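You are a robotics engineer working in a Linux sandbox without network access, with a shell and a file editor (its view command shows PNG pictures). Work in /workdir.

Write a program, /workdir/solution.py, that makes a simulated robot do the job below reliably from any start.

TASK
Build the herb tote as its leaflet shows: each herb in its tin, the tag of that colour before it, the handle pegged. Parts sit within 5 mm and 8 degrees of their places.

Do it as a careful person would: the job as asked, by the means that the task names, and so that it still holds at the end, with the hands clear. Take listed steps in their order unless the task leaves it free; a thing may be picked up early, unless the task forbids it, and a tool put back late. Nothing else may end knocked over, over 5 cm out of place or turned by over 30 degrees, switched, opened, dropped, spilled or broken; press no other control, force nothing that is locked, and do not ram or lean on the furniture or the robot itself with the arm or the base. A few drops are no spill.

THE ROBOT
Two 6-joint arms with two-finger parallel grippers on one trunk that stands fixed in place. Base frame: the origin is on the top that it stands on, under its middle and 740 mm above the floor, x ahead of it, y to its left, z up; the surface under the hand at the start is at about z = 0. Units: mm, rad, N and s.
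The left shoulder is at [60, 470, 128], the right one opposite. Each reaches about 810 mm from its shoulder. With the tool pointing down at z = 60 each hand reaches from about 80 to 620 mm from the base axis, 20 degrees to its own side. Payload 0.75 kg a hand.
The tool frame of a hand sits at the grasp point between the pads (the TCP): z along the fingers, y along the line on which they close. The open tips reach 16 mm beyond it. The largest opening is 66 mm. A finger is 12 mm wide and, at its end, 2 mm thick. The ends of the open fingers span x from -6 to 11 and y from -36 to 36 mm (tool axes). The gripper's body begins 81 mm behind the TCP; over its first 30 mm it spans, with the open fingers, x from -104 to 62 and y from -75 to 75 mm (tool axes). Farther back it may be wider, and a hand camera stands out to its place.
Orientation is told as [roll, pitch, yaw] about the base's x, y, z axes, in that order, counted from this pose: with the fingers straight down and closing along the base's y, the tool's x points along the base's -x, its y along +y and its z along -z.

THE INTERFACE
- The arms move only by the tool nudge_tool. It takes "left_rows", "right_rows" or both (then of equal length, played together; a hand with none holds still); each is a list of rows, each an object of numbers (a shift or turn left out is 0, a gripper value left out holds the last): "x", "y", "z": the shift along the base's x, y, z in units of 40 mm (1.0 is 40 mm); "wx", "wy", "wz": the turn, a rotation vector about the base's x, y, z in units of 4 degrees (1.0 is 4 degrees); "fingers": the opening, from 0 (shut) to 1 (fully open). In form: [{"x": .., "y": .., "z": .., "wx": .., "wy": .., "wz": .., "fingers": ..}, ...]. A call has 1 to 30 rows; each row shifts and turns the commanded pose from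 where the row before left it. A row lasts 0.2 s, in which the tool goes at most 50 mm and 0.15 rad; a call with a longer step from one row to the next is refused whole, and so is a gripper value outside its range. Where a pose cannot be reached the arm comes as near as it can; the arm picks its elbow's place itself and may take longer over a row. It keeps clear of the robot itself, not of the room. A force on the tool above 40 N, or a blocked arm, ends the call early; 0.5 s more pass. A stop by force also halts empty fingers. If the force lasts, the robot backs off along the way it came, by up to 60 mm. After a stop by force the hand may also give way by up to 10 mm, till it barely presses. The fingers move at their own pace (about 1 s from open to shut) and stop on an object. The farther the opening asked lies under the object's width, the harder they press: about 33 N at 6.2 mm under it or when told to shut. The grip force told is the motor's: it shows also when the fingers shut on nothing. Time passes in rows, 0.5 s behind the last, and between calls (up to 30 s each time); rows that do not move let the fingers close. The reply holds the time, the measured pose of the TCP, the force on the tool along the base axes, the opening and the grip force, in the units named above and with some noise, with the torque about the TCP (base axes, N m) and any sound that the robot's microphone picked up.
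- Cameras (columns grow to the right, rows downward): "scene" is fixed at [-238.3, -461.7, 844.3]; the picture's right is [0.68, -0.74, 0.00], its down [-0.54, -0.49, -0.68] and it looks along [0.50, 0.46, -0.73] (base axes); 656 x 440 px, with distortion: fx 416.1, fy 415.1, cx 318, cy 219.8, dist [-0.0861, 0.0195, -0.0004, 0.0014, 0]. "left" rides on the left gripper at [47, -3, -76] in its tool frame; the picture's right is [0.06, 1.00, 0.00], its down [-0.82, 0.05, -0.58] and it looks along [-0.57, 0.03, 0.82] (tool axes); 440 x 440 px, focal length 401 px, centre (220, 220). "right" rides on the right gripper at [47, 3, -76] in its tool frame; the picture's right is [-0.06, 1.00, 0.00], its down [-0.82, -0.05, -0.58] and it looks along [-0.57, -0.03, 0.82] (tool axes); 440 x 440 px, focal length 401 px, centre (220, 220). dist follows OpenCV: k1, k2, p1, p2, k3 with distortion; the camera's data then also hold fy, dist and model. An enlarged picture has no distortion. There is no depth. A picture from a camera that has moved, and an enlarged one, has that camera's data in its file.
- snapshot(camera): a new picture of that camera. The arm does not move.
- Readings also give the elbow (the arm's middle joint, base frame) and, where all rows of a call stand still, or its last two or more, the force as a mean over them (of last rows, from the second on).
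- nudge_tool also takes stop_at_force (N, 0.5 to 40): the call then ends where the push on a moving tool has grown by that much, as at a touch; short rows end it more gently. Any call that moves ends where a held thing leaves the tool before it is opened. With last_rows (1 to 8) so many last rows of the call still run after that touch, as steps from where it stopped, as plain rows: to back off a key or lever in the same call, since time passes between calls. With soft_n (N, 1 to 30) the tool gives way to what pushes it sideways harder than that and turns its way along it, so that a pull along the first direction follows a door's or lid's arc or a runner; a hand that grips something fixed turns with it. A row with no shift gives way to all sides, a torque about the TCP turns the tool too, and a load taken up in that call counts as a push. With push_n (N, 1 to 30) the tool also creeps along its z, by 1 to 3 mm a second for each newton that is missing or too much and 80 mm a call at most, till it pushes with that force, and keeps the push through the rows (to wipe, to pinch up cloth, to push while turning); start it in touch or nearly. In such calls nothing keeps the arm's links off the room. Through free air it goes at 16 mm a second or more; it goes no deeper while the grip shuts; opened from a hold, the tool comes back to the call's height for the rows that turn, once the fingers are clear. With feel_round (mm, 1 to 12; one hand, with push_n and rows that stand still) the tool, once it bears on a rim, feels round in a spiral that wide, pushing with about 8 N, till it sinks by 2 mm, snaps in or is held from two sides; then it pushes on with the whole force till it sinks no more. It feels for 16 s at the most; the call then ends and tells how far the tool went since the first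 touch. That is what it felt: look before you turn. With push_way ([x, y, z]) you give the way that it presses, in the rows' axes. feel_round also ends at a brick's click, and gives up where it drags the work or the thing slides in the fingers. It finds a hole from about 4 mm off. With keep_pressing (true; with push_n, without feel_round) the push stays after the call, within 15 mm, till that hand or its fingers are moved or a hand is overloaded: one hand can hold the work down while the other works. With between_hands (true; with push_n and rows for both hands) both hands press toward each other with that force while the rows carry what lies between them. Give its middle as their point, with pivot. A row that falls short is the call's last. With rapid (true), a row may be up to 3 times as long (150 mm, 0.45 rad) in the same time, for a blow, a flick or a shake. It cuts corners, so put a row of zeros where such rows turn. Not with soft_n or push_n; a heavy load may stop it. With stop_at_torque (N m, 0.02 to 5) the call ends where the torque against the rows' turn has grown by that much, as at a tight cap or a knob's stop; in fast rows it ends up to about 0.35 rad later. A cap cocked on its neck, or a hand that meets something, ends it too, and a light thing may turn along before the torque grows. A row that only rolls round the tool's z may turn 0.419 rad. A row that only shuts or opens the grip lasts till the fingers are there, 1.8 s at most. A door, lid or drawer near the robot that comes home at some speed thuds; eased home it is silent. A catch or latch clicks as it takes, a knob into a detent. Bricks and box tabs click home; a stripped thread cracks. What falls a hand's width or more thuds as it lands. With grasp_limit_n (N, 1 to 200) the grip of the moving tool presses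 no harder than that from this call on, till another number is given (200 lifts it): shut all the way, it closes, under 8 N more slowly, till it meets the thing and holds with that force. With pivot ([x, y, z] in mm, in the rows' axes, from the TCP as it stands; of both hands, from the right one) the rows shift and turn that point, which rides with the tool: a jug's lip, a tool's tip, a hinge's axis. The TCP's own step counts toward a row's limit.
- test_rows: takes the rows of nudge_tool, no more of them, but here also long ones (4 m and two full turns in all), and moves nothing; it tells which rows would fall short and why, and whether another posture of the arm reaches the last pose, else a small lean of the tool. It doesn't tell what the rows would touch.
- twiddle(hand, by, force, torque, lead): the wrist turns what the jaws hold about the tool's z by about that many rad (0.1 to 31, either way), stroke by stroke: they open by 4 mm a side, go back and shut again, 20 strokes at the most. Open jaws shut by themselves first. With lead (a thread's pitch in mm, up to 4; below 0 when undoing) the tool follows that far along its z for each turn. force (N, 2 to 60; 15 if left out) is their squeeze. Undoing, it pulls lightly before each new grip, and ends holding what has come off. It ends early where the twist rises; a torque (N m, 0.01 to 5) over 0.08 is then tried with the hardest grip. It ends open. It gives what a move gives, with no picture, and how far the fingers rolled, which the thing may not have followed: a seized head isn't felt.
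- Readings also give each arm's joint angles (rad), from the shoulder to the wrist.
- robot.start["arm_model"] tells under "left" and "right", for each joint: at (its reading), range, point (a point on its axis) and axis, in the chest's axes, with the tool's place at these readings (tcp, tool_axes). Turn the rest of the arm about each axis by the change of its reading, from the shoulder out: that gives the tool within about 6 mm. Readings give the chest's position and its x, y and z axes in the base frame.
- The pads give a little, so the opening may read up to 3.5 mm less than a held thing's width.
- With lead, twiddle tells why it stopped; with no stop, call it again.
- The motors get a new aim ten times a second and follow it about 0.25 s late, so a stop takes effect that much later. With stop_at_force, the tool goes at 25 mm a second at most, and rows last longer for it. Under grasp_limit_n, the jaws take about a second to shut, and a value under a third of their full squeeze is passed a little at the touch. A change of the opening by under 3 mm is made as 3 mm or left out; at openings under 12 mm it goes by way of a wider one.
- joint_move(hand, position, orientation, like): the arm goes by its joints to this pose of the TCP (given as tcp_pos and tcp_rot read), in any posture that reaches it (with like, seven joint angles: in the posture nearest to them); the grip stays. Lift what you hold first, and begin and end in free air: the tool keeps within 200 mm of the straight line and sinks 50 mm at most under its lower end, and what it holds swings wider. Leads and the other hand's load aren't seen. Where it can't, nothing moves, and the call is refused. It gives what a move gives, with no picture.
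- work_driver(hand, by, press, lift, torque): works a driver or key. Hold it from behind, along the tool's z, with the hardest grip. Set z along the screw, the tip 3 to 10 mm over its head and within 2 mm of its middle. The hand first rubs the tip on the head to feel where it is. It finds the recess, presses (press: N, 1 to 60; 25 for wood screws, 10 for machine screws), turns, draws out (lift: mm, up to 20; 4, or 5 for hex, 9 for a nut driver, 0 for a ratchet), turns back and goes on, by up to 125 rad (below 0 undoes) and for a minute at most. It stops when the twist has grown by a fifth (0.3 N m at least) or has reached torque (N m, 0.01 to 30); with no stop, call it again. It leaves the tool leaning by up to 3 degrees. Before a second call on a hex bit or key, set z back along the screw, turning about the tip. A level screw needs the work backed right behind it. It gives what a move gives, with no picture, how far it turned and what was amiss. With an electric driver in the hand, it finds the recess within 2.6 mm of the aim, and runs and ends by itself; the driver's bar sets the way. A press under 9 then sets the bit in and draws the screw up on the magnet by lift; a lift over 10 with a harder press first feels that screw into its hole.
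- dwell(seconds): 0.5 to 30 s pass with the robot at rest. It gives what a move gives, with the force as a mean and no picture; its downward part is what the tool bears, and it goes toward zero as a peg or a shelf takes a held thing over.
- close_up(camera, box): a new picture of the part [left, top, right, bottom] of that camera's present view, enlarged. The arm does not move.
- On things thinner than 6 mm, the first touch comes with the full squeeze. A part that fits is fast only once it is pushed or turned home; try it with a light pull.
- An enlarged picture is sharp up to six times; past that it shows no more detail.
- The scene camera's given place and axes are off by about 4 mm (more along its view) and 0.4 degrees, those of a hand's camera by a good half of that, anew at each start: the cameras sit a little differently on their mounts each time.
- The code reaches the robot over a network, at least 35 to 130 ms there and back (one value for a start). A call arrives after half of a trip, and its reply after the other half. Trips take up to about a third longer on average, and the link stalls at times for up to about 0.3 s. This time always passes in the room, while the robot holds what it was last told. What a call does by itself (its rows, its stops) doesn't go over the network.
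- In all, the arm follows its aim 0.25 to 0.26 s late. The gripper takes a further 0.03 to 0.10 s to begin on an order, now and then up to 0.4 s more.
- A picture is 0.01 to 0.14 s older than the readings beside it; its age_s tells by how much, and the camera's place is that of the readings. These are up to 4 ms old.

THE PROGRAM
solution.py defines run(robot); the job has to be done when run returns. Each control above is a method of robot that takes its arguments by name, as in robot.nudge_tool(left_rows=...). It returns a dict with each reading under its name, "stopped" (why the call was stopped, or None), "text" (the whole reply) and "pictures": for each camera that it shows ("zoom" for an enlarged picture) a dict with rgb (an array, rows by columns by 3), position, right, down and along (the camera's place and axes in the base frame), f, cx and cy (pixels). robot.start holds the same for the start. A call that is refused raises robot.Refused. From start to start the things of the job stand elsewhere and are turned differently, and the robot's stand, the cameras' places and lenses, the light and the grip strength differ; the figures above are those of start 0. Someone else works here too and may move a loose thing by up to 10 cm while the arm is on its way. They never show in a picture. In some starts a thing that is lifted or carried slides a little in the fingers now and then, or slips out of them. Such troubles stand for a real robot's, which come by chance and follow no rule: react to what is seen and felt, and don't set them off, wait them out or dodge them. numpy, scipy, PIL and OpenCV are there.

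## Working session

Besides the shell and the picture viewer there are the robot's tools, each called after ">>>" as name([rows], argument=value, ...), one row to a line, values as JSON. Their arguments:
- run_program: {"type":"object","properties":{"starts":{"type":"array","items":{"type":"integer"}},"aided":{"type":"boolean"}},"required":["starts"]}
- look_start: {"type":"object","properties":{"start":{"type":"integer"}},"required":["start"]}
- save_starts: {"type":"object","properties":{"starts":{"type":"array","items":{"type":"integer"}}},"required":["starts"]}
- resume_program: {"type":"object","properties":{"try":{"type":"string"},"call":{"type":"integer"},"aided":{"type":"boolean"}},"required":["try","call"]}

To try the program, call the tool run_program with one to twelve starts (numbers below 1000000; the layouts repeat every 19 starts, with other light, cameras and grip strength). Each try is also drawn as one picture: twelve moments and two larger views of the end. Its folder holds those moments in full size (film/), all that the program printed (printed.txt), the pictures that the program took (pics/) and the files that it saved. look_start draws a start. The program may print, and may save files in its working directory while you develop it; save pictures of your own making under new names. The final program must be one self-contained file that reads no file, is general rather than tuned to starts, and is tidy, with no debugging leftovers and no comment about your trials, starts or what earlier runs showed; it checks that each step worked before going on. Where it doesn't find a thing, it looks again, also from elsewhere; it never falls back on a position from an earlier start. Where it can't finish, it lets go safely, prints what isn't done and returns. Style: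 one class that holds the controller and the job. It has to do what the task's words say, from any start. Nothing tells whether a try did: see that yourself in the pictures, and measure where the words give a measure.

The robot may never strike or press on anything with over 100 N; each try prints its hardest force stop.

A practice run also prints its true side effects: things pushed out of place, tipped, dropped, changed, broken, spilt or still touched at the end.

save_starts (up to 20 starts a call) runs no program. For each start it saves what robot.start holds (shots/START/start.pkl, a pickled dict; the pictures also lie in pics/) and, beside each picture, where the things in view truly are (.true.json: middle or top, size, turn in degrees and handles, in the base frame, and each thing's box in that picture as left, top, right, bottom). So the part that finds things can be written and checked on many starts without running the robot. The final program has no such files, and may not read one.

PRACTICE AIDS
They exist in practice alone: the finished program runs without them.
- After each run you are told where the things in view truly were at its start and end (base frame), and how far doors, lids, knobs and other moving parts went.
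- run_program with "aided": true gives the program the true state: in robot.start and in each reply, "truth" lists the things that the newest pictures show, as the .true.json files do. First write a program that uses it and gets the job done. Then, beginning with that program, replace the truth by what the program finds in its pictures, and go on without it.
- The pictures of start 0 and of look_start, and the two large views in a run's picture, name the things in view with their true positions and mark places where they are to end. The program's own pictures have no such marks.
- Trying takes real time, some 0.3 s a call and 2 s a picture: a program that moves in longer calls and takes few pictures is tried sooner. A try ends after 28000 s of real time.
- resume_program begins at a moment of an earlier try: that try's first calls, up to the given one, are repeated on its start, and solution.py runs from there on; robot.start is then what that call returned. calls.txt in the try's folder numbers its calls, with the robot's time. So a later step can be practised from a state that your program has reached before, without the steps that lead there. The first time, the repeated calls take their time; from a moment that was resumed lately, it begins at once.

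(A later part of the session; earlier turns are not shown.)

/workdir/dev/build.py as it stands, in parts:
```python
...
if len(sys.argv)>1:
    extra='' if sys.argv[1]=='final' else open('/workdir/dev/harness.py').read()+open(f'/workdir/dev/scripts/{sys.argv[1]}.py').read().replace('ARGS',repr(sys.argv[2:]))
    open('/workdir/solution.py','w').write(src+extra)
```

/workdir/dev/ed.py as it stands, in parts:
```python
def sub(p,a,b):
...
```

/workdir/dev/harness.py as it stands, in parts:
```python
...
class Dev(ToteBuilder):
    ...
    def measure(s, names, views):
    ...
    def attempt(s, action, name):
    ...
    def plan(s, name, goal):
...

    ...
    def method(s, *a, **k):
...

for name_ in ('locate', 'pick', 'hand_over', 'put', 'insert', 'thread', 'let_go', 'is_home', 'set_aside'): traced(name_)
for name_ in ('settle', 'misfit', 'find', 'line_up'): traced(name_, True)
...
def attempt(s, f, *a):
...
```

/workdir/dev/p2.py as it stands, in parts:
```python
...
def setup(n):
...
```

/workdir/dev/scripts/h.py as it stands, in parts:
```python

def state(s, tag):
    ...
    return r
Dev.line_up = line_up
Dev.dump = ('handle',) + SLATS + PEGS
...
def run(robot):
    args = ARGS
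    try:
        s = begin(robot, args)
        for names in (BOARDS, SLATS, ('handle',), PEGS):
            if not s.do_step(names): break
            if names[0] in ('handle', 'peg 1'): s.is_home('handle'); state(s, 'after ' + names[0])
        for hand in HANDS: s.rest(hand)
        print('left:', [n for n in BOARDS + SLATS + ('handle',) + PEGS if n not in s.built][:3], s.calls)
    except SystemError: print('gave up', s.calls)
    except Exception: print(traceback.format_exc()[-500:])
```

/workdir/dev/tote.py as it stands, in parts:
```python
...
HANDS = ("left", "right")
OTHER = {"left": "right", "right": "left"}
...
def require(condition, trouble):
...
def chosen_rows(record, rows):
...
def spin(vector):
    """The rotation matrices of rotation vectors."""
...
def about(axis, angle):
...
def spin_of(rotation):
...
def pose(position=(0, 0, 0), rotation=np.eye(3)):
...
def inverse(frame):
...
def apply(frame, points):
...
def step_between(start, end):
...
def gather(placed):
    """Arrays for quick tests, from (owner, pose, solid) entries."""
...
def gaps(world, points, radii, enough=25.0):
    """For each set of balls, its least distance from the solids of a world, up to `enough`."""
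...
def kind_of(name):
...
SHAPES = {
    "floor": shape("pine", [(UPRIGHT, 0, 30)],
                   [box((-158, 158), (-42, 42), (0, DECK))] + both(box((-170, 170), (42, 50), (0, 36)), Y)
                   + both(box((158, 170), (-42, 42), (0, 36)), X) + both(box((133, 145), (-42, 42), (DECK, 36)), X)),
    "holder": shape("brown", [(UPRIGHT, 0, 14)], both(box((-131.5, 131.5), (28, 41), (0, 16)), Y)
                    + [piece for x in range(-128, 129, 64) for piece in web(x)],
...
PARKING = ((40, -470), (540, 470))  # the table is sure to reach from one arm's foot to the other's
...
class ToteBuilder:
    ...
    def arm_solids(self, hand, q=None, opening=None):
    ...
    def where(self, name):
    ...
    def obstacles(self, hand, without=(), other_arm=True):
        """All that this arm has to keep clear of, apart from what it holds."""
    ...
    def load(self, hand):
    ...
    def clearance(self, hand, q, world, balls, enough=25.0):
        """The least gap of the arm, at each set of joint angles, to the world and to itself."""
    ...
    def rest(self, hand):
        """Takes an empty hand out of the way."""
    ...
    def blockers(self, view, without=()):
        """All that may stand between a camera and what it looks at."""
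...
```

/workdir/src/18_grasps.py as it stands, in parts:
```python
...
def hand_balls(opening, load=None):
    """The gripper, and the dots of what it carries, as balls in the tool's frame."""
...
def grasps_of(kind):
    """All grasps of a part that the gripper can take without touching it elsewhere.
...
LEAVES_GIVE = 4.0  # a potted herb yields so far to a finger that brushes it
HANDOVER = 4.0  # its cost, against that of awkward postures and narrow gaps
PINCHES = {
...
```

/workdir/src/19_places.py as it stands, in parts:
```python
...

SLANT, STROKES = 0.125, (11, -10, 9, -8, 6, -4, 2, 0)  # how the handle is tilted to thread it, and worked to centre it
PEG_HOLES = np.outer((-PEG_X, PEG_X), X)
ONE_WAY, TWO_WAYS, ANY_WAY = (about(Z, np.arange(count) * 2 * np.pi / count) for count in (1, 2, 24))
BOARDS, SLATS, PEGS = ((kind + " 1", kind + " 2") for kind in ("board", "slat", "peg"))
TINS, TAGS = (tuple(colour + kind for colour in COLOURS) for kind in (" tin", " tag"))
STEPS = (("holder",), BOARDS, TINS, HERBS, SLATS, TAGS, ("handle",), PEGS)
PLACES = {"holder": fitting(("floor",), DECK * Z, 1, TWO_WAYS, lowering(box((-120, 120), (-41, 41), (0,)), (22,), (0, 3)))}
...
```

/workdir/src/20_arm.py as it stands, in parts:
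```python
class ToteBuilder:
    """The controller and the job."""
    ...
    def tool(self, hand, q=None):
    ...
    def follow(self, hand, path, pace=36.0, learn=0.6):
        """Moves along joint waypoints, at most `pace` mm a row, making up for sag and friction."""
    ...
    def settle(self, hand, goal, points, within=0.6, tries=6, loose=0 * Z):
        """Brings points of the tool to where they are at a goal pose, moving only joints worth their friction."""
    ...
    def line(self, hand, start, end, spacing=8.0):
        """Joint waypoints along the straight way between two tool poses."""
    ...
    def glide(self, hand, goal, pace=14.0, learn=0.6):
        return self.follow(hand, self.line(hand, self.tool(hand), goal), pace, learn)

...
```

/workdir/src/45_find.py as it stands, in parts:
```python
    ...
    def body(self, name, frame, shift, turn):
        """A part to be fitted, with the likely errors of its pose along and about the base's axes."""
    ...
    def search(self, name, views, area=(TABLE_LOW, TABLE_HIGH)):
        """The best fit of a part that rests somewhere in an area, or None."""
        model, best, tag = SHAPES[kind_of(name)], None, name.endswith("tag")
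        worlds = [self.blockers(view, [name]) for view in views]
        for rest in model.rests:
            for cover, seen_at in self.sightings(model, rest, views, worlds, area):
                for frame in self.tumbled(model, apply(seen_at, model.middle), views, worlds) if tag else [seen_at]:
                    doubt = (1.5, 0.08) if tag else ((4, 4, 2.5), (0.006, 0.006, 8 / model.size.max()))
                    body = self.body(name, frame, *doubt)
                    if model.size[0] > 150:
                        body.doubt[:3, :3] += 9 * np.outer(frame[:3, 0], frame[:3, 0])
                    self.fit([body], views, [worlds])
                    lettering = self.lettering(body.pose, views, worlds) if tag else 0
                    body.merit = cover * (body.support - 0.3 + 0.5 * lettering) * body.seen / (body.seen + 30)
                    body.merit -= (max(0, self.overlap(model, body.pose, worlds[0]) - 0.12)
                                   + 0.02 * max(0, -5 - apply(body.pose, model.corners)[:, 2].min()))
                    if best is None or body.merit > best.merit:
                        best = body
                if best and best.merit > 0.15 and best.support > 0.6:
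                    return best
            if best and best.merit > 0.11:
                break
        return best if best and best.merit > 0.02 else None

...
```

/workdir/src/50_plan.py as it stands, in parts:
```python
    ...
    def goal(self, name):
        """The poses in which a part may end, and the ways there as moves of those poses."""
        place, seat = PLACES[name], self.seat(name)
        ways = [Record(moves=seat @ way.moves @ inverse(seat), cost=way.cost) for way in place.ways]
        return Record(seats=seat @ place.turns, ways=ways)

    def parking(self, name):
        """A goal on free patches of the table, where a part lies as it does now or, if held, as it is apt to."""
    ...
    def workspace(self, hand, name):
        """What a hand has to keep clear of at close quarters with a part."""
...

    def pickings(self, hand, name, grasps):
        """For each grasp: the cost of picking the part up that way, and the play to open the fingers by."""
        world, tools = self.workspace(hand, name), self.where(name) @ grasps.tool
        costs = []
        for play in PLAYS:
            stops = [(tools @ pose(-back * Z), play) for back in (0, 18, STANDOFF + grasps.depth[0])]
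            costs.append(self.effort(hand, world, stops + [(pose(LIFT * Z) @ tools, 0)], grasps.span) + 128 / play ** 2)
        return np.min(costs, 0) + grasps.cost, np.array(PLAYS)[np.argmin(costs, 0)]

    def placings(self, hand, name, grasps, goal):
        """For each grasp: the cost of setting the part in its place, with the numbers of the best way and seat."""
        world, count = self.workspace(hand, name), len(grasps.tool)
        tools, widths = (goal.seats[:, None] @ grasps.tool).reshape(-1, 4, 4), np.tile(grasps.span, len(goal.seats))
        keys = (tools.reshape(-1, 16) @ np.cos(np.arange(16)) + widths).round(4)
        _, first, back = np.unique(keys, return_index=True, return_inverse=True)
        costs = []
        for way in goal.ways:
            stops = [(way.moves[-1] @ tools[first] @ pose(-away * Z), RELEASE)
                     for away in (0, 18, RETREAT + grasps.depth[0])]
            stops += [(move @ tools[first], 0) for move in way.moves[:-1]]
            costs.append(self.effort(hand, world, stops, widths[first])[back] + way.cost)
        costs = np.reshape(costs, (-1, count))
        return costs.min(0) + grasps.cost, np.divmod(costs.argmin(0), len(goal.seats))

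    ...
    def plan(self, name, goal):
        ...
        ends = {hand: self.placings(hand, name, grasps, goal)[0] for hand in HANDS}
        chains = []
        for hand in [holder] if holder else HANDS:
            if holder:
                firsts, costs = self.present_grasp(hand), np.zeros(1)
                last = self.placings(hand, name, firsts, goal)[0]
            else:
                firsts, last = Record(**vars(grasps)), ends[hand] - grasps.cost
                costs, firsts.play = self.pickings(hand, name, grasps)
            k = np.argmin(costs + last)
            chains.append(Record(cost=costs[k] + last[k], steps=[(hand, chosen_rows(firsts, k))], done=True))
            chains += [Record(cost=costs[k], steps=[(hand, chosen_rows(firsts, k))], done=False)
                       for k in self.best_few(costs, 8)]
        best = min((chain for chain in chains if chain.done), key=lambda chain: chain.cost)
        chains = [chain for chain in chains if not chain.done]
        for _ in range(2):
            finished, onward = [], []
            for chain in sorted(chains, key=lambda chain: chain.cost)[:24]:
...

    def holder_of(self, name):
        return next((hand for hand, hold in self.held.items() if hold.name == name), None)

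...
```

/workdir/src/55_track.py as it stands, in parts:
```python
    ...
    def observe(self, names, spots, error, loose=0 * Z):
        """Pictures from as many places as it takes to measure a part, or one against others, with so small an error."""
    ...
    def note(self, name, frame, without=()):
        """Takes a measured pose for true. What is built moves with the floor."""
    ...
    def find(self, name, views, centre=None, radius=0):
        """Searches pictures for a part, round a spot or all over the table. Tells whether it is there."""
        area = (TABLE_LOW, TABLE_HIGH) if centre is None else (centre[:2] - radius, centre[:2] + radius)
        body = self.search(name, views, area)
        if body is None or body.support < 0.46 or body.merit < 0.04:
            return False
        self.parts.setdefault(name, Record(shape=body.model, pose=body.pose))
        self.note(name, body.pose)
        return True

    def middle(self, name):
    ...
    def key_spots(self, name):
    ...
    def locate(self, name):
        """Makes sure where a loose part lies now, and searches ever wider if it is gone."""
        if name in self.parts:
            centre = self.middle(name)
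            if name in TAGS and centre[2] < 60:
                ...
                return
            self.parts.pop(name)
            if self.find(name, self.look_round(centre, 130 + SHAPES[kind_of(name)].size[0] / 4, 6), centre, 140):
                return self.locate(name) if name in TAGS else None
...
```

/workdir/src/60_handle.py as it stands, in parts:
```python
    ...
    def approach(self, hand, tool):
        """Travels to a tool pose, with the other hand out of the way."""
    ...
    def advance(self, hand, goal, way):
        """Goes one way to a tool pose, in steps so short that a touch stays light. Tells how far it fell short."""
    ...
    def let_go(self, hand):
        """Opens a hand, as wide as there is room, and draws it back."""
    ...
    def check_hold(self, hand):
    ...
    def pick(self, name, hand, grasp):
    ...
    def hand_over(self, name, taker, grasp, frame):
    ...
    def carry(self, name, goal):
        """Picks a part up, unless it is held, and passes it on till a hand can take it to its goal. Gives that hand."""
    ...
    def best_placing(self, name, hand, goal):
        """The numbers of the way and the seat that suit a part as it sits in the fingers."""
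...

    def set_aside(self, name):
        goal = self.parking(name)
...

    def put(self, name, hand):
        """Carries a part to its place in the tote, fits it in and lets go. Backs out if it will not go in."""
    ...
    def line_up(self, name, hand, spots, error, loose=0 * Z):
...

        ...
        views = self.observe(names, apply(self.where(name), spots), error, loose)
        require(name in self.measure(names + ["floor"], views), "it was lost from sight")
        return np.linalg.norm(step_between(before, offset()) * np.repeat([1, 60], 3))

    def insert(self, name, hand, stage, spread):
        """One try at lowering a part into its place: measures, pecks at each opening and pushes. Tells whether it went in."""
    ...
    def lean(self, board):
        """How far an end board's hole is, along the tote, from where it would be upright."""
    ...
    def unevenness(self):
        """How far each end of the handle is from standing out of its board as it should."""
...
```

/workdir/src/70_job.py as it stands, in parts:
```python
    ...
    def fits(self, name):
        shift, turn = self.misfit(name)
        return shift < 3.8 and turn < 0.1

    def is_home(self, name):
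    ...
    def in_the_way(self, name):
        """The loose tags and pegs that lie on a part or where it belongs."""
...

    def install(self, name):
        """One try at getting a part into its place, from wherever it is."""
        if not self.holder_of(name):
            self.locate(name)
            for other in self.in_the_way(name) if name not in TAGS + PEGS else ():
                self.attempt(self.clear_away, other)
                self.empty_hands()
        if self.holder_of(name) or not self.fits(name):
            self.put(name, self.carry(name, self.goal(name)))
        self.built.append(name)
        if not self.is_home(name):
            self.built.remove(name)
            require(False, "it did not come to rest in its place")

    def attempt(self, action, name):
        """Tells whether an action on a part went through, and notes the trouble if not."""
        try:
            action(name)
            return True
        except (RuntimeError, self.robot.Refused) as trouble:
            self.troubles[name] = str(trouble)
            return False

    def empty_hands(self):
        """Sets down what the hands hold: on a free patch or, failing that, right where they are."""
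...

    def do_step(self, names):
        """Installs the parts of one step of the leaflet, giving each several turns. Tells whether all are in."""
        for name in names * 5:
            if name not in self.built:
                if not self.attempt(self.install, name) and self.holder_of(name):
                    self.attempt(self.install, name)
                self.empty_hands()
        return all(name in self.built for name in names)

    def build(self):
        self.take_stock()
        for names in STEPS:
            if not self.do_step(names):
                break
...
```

```bash
cd /workdir; python3 - <<'E'
import sys; sys.path.insert(0,'dev')
from ed import sub, method
p='src/50_plan.py'
sub(p,'''        return Record(seats=seat @ place.turns, ways=ways)''','''        return Record(seats=seat @ place.turns, costs=np.zeros(len(place.turns)), ways=ways)''')
method(p,'parking','''    def parking(self, name, near, count=14):
        """A goal on free patches of the table, where a part lies as it does now or, if held, as it is apt to."""
        model, world = self.parts[name].shape, self.obstacles("left", [name], other_arm=False)
        turn = spin(model.rests[-1 if name in BOARDS else 0][0]) if self.holder_of(name) else self.where(name)[:3, :3]
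        dots = (model.dots[::len(model.dots) // 60 + 1] - model.middle) @ turn.T
        lift = -((model.corners - model.middle) @ turn[2]).min()
        frames = pose(self.random.uniform((*PARKING[0], lift), (*PARKING[1], lift), (2500, 3)), about(Z, np.arange(2500)))
        dots, world.planes[world.high[:, 2] <= 0, :, 3] = apply(frames, dots), 1e6
        room = gaps(world, dots, 0, 60.0) - 999 * ((dots[..., :2] < PARKING[0]) | (dots[..., :2] > PARKING[1])).any((1, 2))
        best = np.argsort(0.04 * np.linalg.norm(frames[:, :3, 3] - near, axis=1) - room)[:count]
        best = best[room[best] > 6]
        require(len(best), "there is no room to set it down")
        return Record(seats=frames[best] @ pose(rotation=turn) @ pose(-model.middle), costs=np.zeros(len(best)),
                      ways=[Record(moves=pose(np.outer((50, 20, drop), Z)), cost=2 * drop) for drop in (0, 4)])

    def stopover(self, name):
        """A goal on the table, each seat at the cost for one hand alone to take a part from there to its place."""
        goal, grasps, costs = self.parking(name, self.seat(name)[:3, 3], 200), grasps_of(kind_of(name)), []
        seats = self.random.permutation(goal.seats)[:40]
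        for hand in HANDS:
            ends = self.placings(hand, name, grasps, self.goal(name))[0] - grasps.cost
            rows = np.argsort(ends + 2 * self.random.random(len(ends)))[:100]
            costs.append([min(self.pickings(hand, name, chosen_rows(grasps, rows), seat)[0] + ends[rows]) for seat in seats])
        best = np.argsort(np.min(costs, 0))[:16]
        return Record(seats=seats[best], costs=STOPOVER + np.min(costs, 0)[best], ways=goal.ways)
''')
sub(p,'''    def pickings(self, hand, name, grasps):
        """For each grasp: the cost of picking the part up that way, and the play to open the fingers by."""
        world, tools = self.workspace(hand, name), self.where(name) @ grasps.tool''','''    def pickings(self, hand, name, grasps, frame):
        """For each grasp: the cost of picking the part up that way from a pose, and the play to open the fingers by."""
        world, tools = self.workspace(hand, name), frame @ grasps.tool''')
sub(p,'''self.pickings(hand, name, grasps)
            k =''','''self.pickings(hand, name, grasps, self.where(name))
            k =''')
sub(p,'''[back] + way.cost)''','''[back] + way.cost + np.repeat(goal.costs, count))''')
sub(p,'''    def holder_of(self, name):''','''    def pair_up(self, names):
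        """Lets two like parts trade their places in the tote if that makes them easier to put in."""
        costs = []
        for _ in range(2):
            costs.append(sum(getattr(self.plan(name, self.goal(name)), "cost", 30) for name in names))
            self.parts.update(zip(names, [self.parts[name] for name in names[::-1]]))
        if costs[1] < costs[0]:
            self.parts.update(zip(names, [self.parts[name] for name in names[::-1]]))

    def holder_of(self, name):''')
sub('src/18_grasps.py','''HANDOVER = 4.0  # its cost, against that of awkward postures and narrow gaps''','''HANDOVER, STOPOVER = 4.0, 8.0  # their costs, against those of awkward postures and narrow gaps''')
p='src/20_arm.py'
sub(p,'''        return self.follow(hand, self.line(hand, self.tool(hand), goal), pace, learn)''','''        """Goes straight to a tool pose. The other hand makes way if it is empty."""
        path, other = self.line(hand, self.tool(hand), goal), gather(self.arm_solids(OTHER[hand]))
        if self.clearance(hand, path, other, hand_balls(self.width[hand], self.load(hand))).min() < 14:
            self.rest(OTHER[hand])
        return self.follow(hand, path, pace, learn)''')
p='src/55_track.py'
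sub(p,'''        self.parts.setdefault(name, Record(shape=body.model, pose=body.pose))
        self.note(name, body.pose)''','''        self.parts.setdefault(name, Record(shape=body.model, pose=body.pose))
        turned = name == "floor" and body.pose[:3, 0] @ self.where(name)[:3, 0] < 0
        self.note(name, body.pose @ pose(rotation=TWO_WAYS[int(turned)]))''')
sub(p,'''            self.parts.pop(name)
''','')
sub('src/45_find.py','''        worlds = [self.blockers(view, [name]) for view in views]
        for rest''','''        worlds = [self.blockers(view, [name] + self.built * (name == "floor")) for view in views]
        for rest''')
p='src/60_handle.py'
method(p,'carry','''    def carry(self, name, chain):
        """Picks a part up, unless it is held, and passes it on as planned. Gives the hand that has it in the end."""
        require(chain, "no way to hold it was found")
        hand, grasp = chain.steps[0]
        if hand not in self.held:
            self.pick(name, hand, grasp)
        for number, (hand, grasp) in enumerate(chain.steps[1:]):
            self.hand_over(name, hand, grasp, chain.meetings[number])
        return hand
''')
method(p,'set_aside','''    def set_down(self, name, hand, goal):
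        """Stands a held part on the table, as level as it can be measured to be."""
        for look in (True, False):
            way, seat = self.best_placing(name, hand, goal)
            tools = goal.ways[way].moves @ goal.seats[seat] @ inverse(self.held[hand].grip)
            self.approach(hand, tools[0])
            self.check_hold(hand)
            if look:
                self.measure([name], self.observe([name], self.middle(name)[None], 0.6))
        self.glide(hand, pose(8 * Z) @ tools[-1])
        self.advance(hand, tools[-1], -Z)
        self.let_go(hand)

    def set_aside(self, name):
        goal = self.parking(name, self.middle(name))
        self.set_down(name, self.carry(name, self.plan(name, goal)), goal)

    def fetch(self, name):
        """Gets a part into a hand that can put it in its place, by way of the table if that is easier. Gives the hand."""
        chain = self.plan(name, self.goal(name))
        if not self.holder_of(name) and (chain is None or chain.cost > 2 * STOPOVER):
            goal = self.stopover(name)
            detour = self.plan(name, goal)
            if detour and (chain is None or detour.cost < chain.cost):
                self.set_down(name, self.carry(name, detour), goal)
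                self.locate(name)
                chain = self.plan(name, self.goal(name))
        return self.carry(name, chain)
''')
sub(p,'''        require(name in self.measure(names + ["floor"], views), "it was lost from sight")
''','''        seen = self.measure(names + ["floor"], views)
        require(name in seen, "it was lost from sight")
        require(seen.intersection(names[1:]), "its place was lost from sight")
''')
method(p,'shuffle','''    def is_threaded(self):
        ends = apply(inverse(self.seat("handle")) @ self.where("handle"), PEG_HOLES)
        return (np.abs(ends) < (195, 5, 6)).all()

    def shuffle(self, hand):
        """Works the threaded handle to and fro in ever shorter strokes, which leaves the boards upright and it centred."""
        def tool_at(shift):
            return self.seat("handle") @ pose((shift, 0, 1.25)) @ inverse(self.held[hand].grip)

        for _ in range(3):
            self.measure(["handle", *BOARDS, "floor"], self.observe(["handle", *BOARDS], self.key_spots("handle"), 0.5))
            if np.abs(self.unevenness()).max() < 1.3 and max(abs(self.lean(board)) for board in BOARDS) < 2.5:
                break
            for shift in STROKES:
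                self.glide(hand, tool_at(shift), 8, learn=0)
            self.settle(hand, tool_at(0), apply(self.held[hand].grip, PEG_HOLES), 1.0, 3)

    def even_out(self):
        """Takes hold of the threaded handle to centre it."""
        self.align("handle")
        strokes = Record(moves=pose(np.outer((-10, 10, 0), self.where("handle")[:3, 0])), cost=0)
        chain = self.plan("handle", Record(seats=self.where("handle")[None], costs=np.zeros(1), ways=[strokes]))
        require(chain, "no way to hold it was found")
        hand, grasp = chain.steps[0]
        self.held[hand] = self.grasp("handle", hand, grasp)
        self.shuffle(hand)
        self.let_go(hand)
        for peg in set(PEGS).intersection(self.built):
            self.parts[peg].pose = self.seat(peg)
''')
sub('src/19_places.py','(11, -10, 9, -8, 6, -4, 2, 0)','(9, -9, 8, -7, 4, -2, 0)')
sub('src/19_places.py','''SLATS, TAGS, ("handle",), PEGS)''','''SLATS, TAGS, ("handle", PEGS[0], "handle", PEGS[1]))''')
p='src/70_job.py'
method(p,'misfit','''    def align(self, name):
        """Of the poses in which a part looks the same, takes the one that is nearest to its seat."""
        frames = self.where(name) @ PLACES[name].turns
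        self.note(name, frames[np.linalg.norm(step_between(frames, self.seat(name))[:, 3:], axis=1).argmin()])

    def misfit(self, name):
        """How far a part is from its place: the shift of its middle, and its turn."""
        self.align(name)
        model, away = self.parts[name].shape, inverse(self.seat(name)) @ self.where(name)
        turn = np.arccos(min(1, away[2, 2])) if len(model.outline) else np.linalg.norm(spin_of(away[:3, :3]))
        return np.linalg.norm(apply(away, model.middle) - model.middle), turn
''')
sub(p,'''        return shift < 3.8 and turn < 0.1''','''        room_for_pegs = name != "handle" or set(PEGS) <= set(self.built) or np.abs(self.unevenness()).max() < 2.2
        return shift < 3.8 and turn < 0.1 and room_for_pegs''')
method(p,'install','''    def install(self, name):
        """One try at getting a part into its place, from wherever it is."""
        if "place was lost" in self.troubles.pop(name, ""):
            self.locate("floor")
        if not self.holder_of(name):
            self.locate(name)
            for other in self.in_the_way(name) if name not in TAGS + PEGS else ():
                self.attempt(self.clear_away, other)
                self.empty_hands()
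        if self.holder_of(name) or not self.fits(name):
            if name == "handle" and not self.holder_of(name) and self.is_threaded():
                self.even_out()
            else:
                self.put(name, self.fetch(name))
        self.built.append(name)
        require(self.stays(name), "it did not come to rest in its place")

    def stays(self, name):
        """Looks whether a part that counts as built is in its place. If not, it no longer counts."""
        if not self.is_home(name):
            self.built.remove(name)
        return name in self.built
''')
method(p,'do_step','''    def do_step(self, names):
        """Installs the parts of one step of the leaflet, giving each several turns. Tells whether all are in."""
        for name in names * 5:
            if name not in self.built and set(PLACES[name].base) <= {"floor", *self.built}:
                if name == PEGS[0] and PEGS[1] not in self.built and set(PEGS) <= set(self.parts):
                    self.pair_up(PEGS)
                if not self.attempt(self.install, name) and self.holder_of(name):
                    self.attempt(self.install, name)
                self.empty_hands()
                if name in PEGS and not self.stays("handle"):
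                    self.troubles["handle"] = "it has shifted"
        return all(name in self.built for name in names)
''')
sub('dev/harness.py',"'is_home', 'set_aside')","'is_home', 'set_down', 'even_out', 'shuffle', 'pair_up', 'stopover')")
sub('dev/scripts/h.py',"""        for names in (BOARDS, SLATS, ('handle',), PEGS):
            if not s.do_step(names): break
            if names[0] in ('handle', 'peg 1'): s.is_home('handle'); state(s, 'after ' + names[0])
""","""        for names in (BOARDS, SLATS, STEPS[-1]):
            if not s.do_step(names): break
""")
sub('dev/scripts/h.py',"Dev.line_up = line_up","""def stays(s, name):
    r = ToteBuilder.stays(s, name)
    if name == 'handle': state(s, f'stays {r}')
    return r
Dev.line_up, Dev.stays = line_up, stays""")
E
python3 dev/build.py; cd dev; cat > q3.py <<'E'
# q3.py name N... : direct plan against stopover
from p2 import *
for n in map(int,sys.argv[2:]):
    s=setup(n)
    for name in PLACES:
        if name not in s.parts: s.parts[name]=Record(shape=SHAPES[kind_of(name)],pose=s.seat(name)); 
        elif sys.argv[1] in name:
            if name=='peg 1' and 'peg 2' in s.parts: s.pair_up(PEGS)
            t=time.time(); c=s.plan(name,s.goal(name)); out=f'{n} {name} at {s.middle(name).round()} to {s.seat(name)[:3,3].round()} direct {c and round(float(c.cost),1)}'
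            if c is None or c.cost>16:
                G=s.stopover(name); d=s.plan(name,G); out+=f' onward {G.costs[[0,-1]]} detour {d and (round(float(d.cost),1),[h for h,_ in d.steps])} {time.time()-t:.0f}s'
            print(out,flush=True)
        s.parts[name].pose=s.seat(name); s.built.append(name)
E
(OMP_NUM_THREADS=1 python3 q3.py peg 21 29 32 > /tmp/a.txt 2>&1 & OMP_NUM_THREADS=1 python3 q3.py peg 36 44  > /tmp/b.txt 2>&1;  OMP_NUM_THREADS=1 python3 q3.py 'yellow tin' 35  >> /tmp/b.txt 2>&1; wait); cat /tmp/a.txt /tmp/b.txt
```

```text
21 peg 1 at [494. 201.  21.] to [287. 166. 191.] direct 3.0
21 peg 2 at [363. 141.  21.] to [ 286. -169.  191.] direct 18.7 onward [10.96 10.96] detour (12.5, ['left']) 18s
29 peg 1 at [608. 301.  19.] to [282. 169. 191.] direct 3.0
29 peg 2 at [286. 206.  21.] to [ 283. -166.  191.] direct 18.0 onward [10.96 10.96] detour (15.5, ['left']) 17s
32 peg 1 at [415. 493.  22.] to [195. 159. 191.] direct 3.0
32 peg 2 at [342.  92.  22.] to [ 188. -176.  191.] direct 3.0
36 peg 1 at [444. 205.  20.] to [313. 183. 191.] direct 3.0
36 peg 2 at [362. 502.  20.] to [ 291. -151.  191.] direct 17.9 onward [10.96 10.96] detour (11.8, ['left']) 17s
44 peg 1 at [462. 466.  20.] to [292. 173. 191.] direct 3.0
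44 peg 2 at [199.  17.  20.] to [ 291. -162.  191.] direct 3.0
35 yellow tin at [ 513. -158.   40.] to [284. 170.  14.] direct None onward [8.83 8.9 ] detour (9.7, ['right']) 14s
```

```bash
cd /workdir; wc -l src/*; cat dev/scripts/h.py
```

```text
   106 src/00_head.py
   120 src/10_solids.py
   111 src/15_parts.py
    19 src/17_colours.py
    71 src/18_grasps.py
    64 src/19_places.py
   187 src/20_arm.py
   111 src/25_world.py
    69 src/30_camera.py
   139 src/35_survey.py
   143 src/40_fit.py
   210 src/45_find.py
   194 src/50_plan.py
   196 src/55_track.py
   301 src/60_handle.py
   127 src/70_job.py
  2168 total


def state(s, tag):
    h = apply(inverse(s.seat('handle')), s.middle('handle'))
    ends = apply(inverse(s.seat('handle')) @ s.where('handle'), PEG_HOLES); ends = ends[np.argsort(ends[:, 0])]
    s.say('STATE', tag, f'h {h[0]:.1f} lean', np.array([s.lean(b) for b in BOARDS]), 'ends', ends[:, 1:].ravel(), 'floor', s.where('floor')[:2, 3])


def line_up(s, name, *a):
    r = ToteBuilder.line_up(s, name, *a); s.say('line_up', name, f'{r:.1f}')
    if name == 'handle': state(s, '')
    return r
def stays(s, name):
    r = ToteBuilder.stays(s, name)
    if name == 'handle': state(s, f'stays {r}')
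    return r
Dev.line_up, Dev.stays = line_up, stays
Dev.dump = ('handle',) + SLATS + PEGS
Dev.patience = 3


def run(robot):
    args = ARGS
    try:
        s = begin(robot, args)
        for names in (BOARDS, SLATS, STEPS[-1]):
            if not s.do_step(names): break
        for hand in HANDS: s.rest(hand)
        print('left:', [n for n in BOARDS + SLATS + ('handle',) + PEGS if n not in s.built][:3], s.calls)
    except SystemError: print('gave up', s.calls)
    except Exception: print(traceback.format_exc()[-500:])
```

```bash
cd /workdir; cat src/70_job.py
```

```text
    # ---------------------------------------------------------------- the job

    def take_stock(self):
        """Calibrates on the leaflet, then finds the parts and what else stands on the table."""
        self.rise()
        leaflet = self.leaflet_pictures()
        if not self.calibrate(leaflet):
            leaflet += self.leaflet_pictures()
            require(self.calibrate(leaflet), "the leaflet was not found")
        views = self.table_pictures()
        self.learn_light(leaflet, views)
        self.locate_floor(views)
        for name in SEARCH_ORDER:
            carried = {"stand": "board", "rack": "slat"}.get(name)
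            spots = [self.middle(other) for other in self.parts if kind_of(other) == carried]
            self.find(name, views, np.mean(spots, 0) if spots else None, 50)
        self.room = [self.leaflet, self.wall] + OUTSKIRTS
        self.room += self.strangers(views)

    def locate_floor(self, views):
        require(self.find("floor", views), "the floor was not found")
        self.level(views)

    def align(self, name):
        """Of the poses in which a part looks the same, takes the one that is nearest to its seat."""
        frames = self.where(name) @ PLACES[name].turns
        self.note(name, frames[np.linalg.norm(step_between(frames, self.seat(name))[:, 3:], axis=1).argmin()])

    def misfit(self, name):
        """How far a part is from its place: the shift of its middle, and its turn."""
        self.align(name)
        model, away = self.parts[name].shape, inverse(self.seat(name)) @ self.where(name)
        turn = np.arccos(min(1, away[2, 2])) if len(model.outline) else np.linalg.norm(spin_of(away[:3, :3]))
        return np.linalg.norm(apply(away, model.middle) - model.middle), turn

    def fits(self, name):
        shift, turn = self.misfit(name)
        room_for_pegs = name != "handle" or set(PEGS) <= set(self.built) or np.abs(self.unevenness()).max() < 2.2
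        return shift < 3.8 and turn < 0.1 and room_for_pegs

    def is_home(self, name):
        names = [name, *PLACES[name].base]
        views = self.observe(names[name in HERBS:], self.key_spots(name), 0.5)
        if name in HERBS:
            return names[1] in self.measure(names[1:] + ["floor"], views) and self.fits(name) and self.colour_fits(name, views)
        return name in self.measure(names + ["floor"], views) and self.fits(name)

    def in_the_way(self, name):
        """The loose tags and pegs that lie on a part or where it belongs."""
        corners = self.parts[name].shape.corners
        outline = convex(box(*np.c_[corners.min(0), corners.max(0)]))
        world = gather([(None, frame, outline) for frame in (self.where(name), self.seat(name))])
        return [other for other in TAGS + PEGS if other in self.parts and other not in self.built + [name]
                and gaps(world, apply(self.where(other), self.parts[other].shape.dots), 0) < 1]

    def clear_away(self, name):
        self.locate(name)
        self.set_aside(name)

    def install(self, name):
        """One try at getting a part into its place, from wherever it is."""
        if "place was lost" in self.troubles.pop(name, ""):
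            self.locate("floor")
        if not self.holder_of(name):
            self.locate(name)
            for other in self.in_the_way(name) if name not in TAGS + PEGS else ():
                self.attempt(self.clear_away, other)
                self.empty_hands()
        if self.holder_of(name) or not self.fits(name):
            if name == "handle" and not self.holder_of(name) and self.is_threaded():
                self.even_out()
            else:
                self.put(name, self.fetch(name))
        self.built.append(name)
        require(self.stays(name), "it did not come to rest in its place")

    def stays(self, name):
        """Looks whether a part that counts as built is in its place. If not, it no longer counts."""
        if not self.is_home(name):
            self.built.remove(name)
        return name in self.built

    def attempt(self, action, name):
        """Tells whether an action on a part went through, and notes the trouble if not."""
        try:
            action(name)
            return True
        except (RuntimeError, self.robot.Refused) as trouble:
            self.troubles[name] = str(trouble)
            return False

    def empty_hands(self):
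        """Sets down what the hands hold: on a free patch or, failing that, right where they are."""
        for hand in HANDS:
            if hand in self.held and not self.attempt(self.set_aside, self.held[hand].name):
                for holder in list(self.held):
                    self.advance(holder, pose(-400 * Z) @ self.tool(holder), -Z)
                    self.let_go(holder)

    def do_step(self, names):
        """Installs the parts of one step of the leaflet, giving each several turns. Tells whether all are in."""
        for name in names * 5:
            if name not in self.built and set(PLACES[name].base) <= {"floor", *self.built}:
                if name == PEGS[0] and PEGS[1] not in self.built and set(PEGS) <= set(self.parts):
                    self.pair_up(PEGS)
                if not self.attempt(self.install, name) and self.holder_of(name):
                    self.attempt(self.install, name)
                self.empty_hands()
                if name in PEGS and not self.stays("handle"):
                    self.troubles["handle"] = "it has shifted"
        return all(name in self.built for name in names)

    def build(self):
        self.take_stock()
        for names in STEPS:
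            if not self.do_step(names):
                break
        for hand in HANDS:
            self.rest(hand)
        for name in PLACES:
            if name not in self.built:
                print(f"Not in its place: {name} ({self.troubles.get(name, 'an earlier step is not done')}).")


def run(robot):
    ToteBuilder(robot).build()
```

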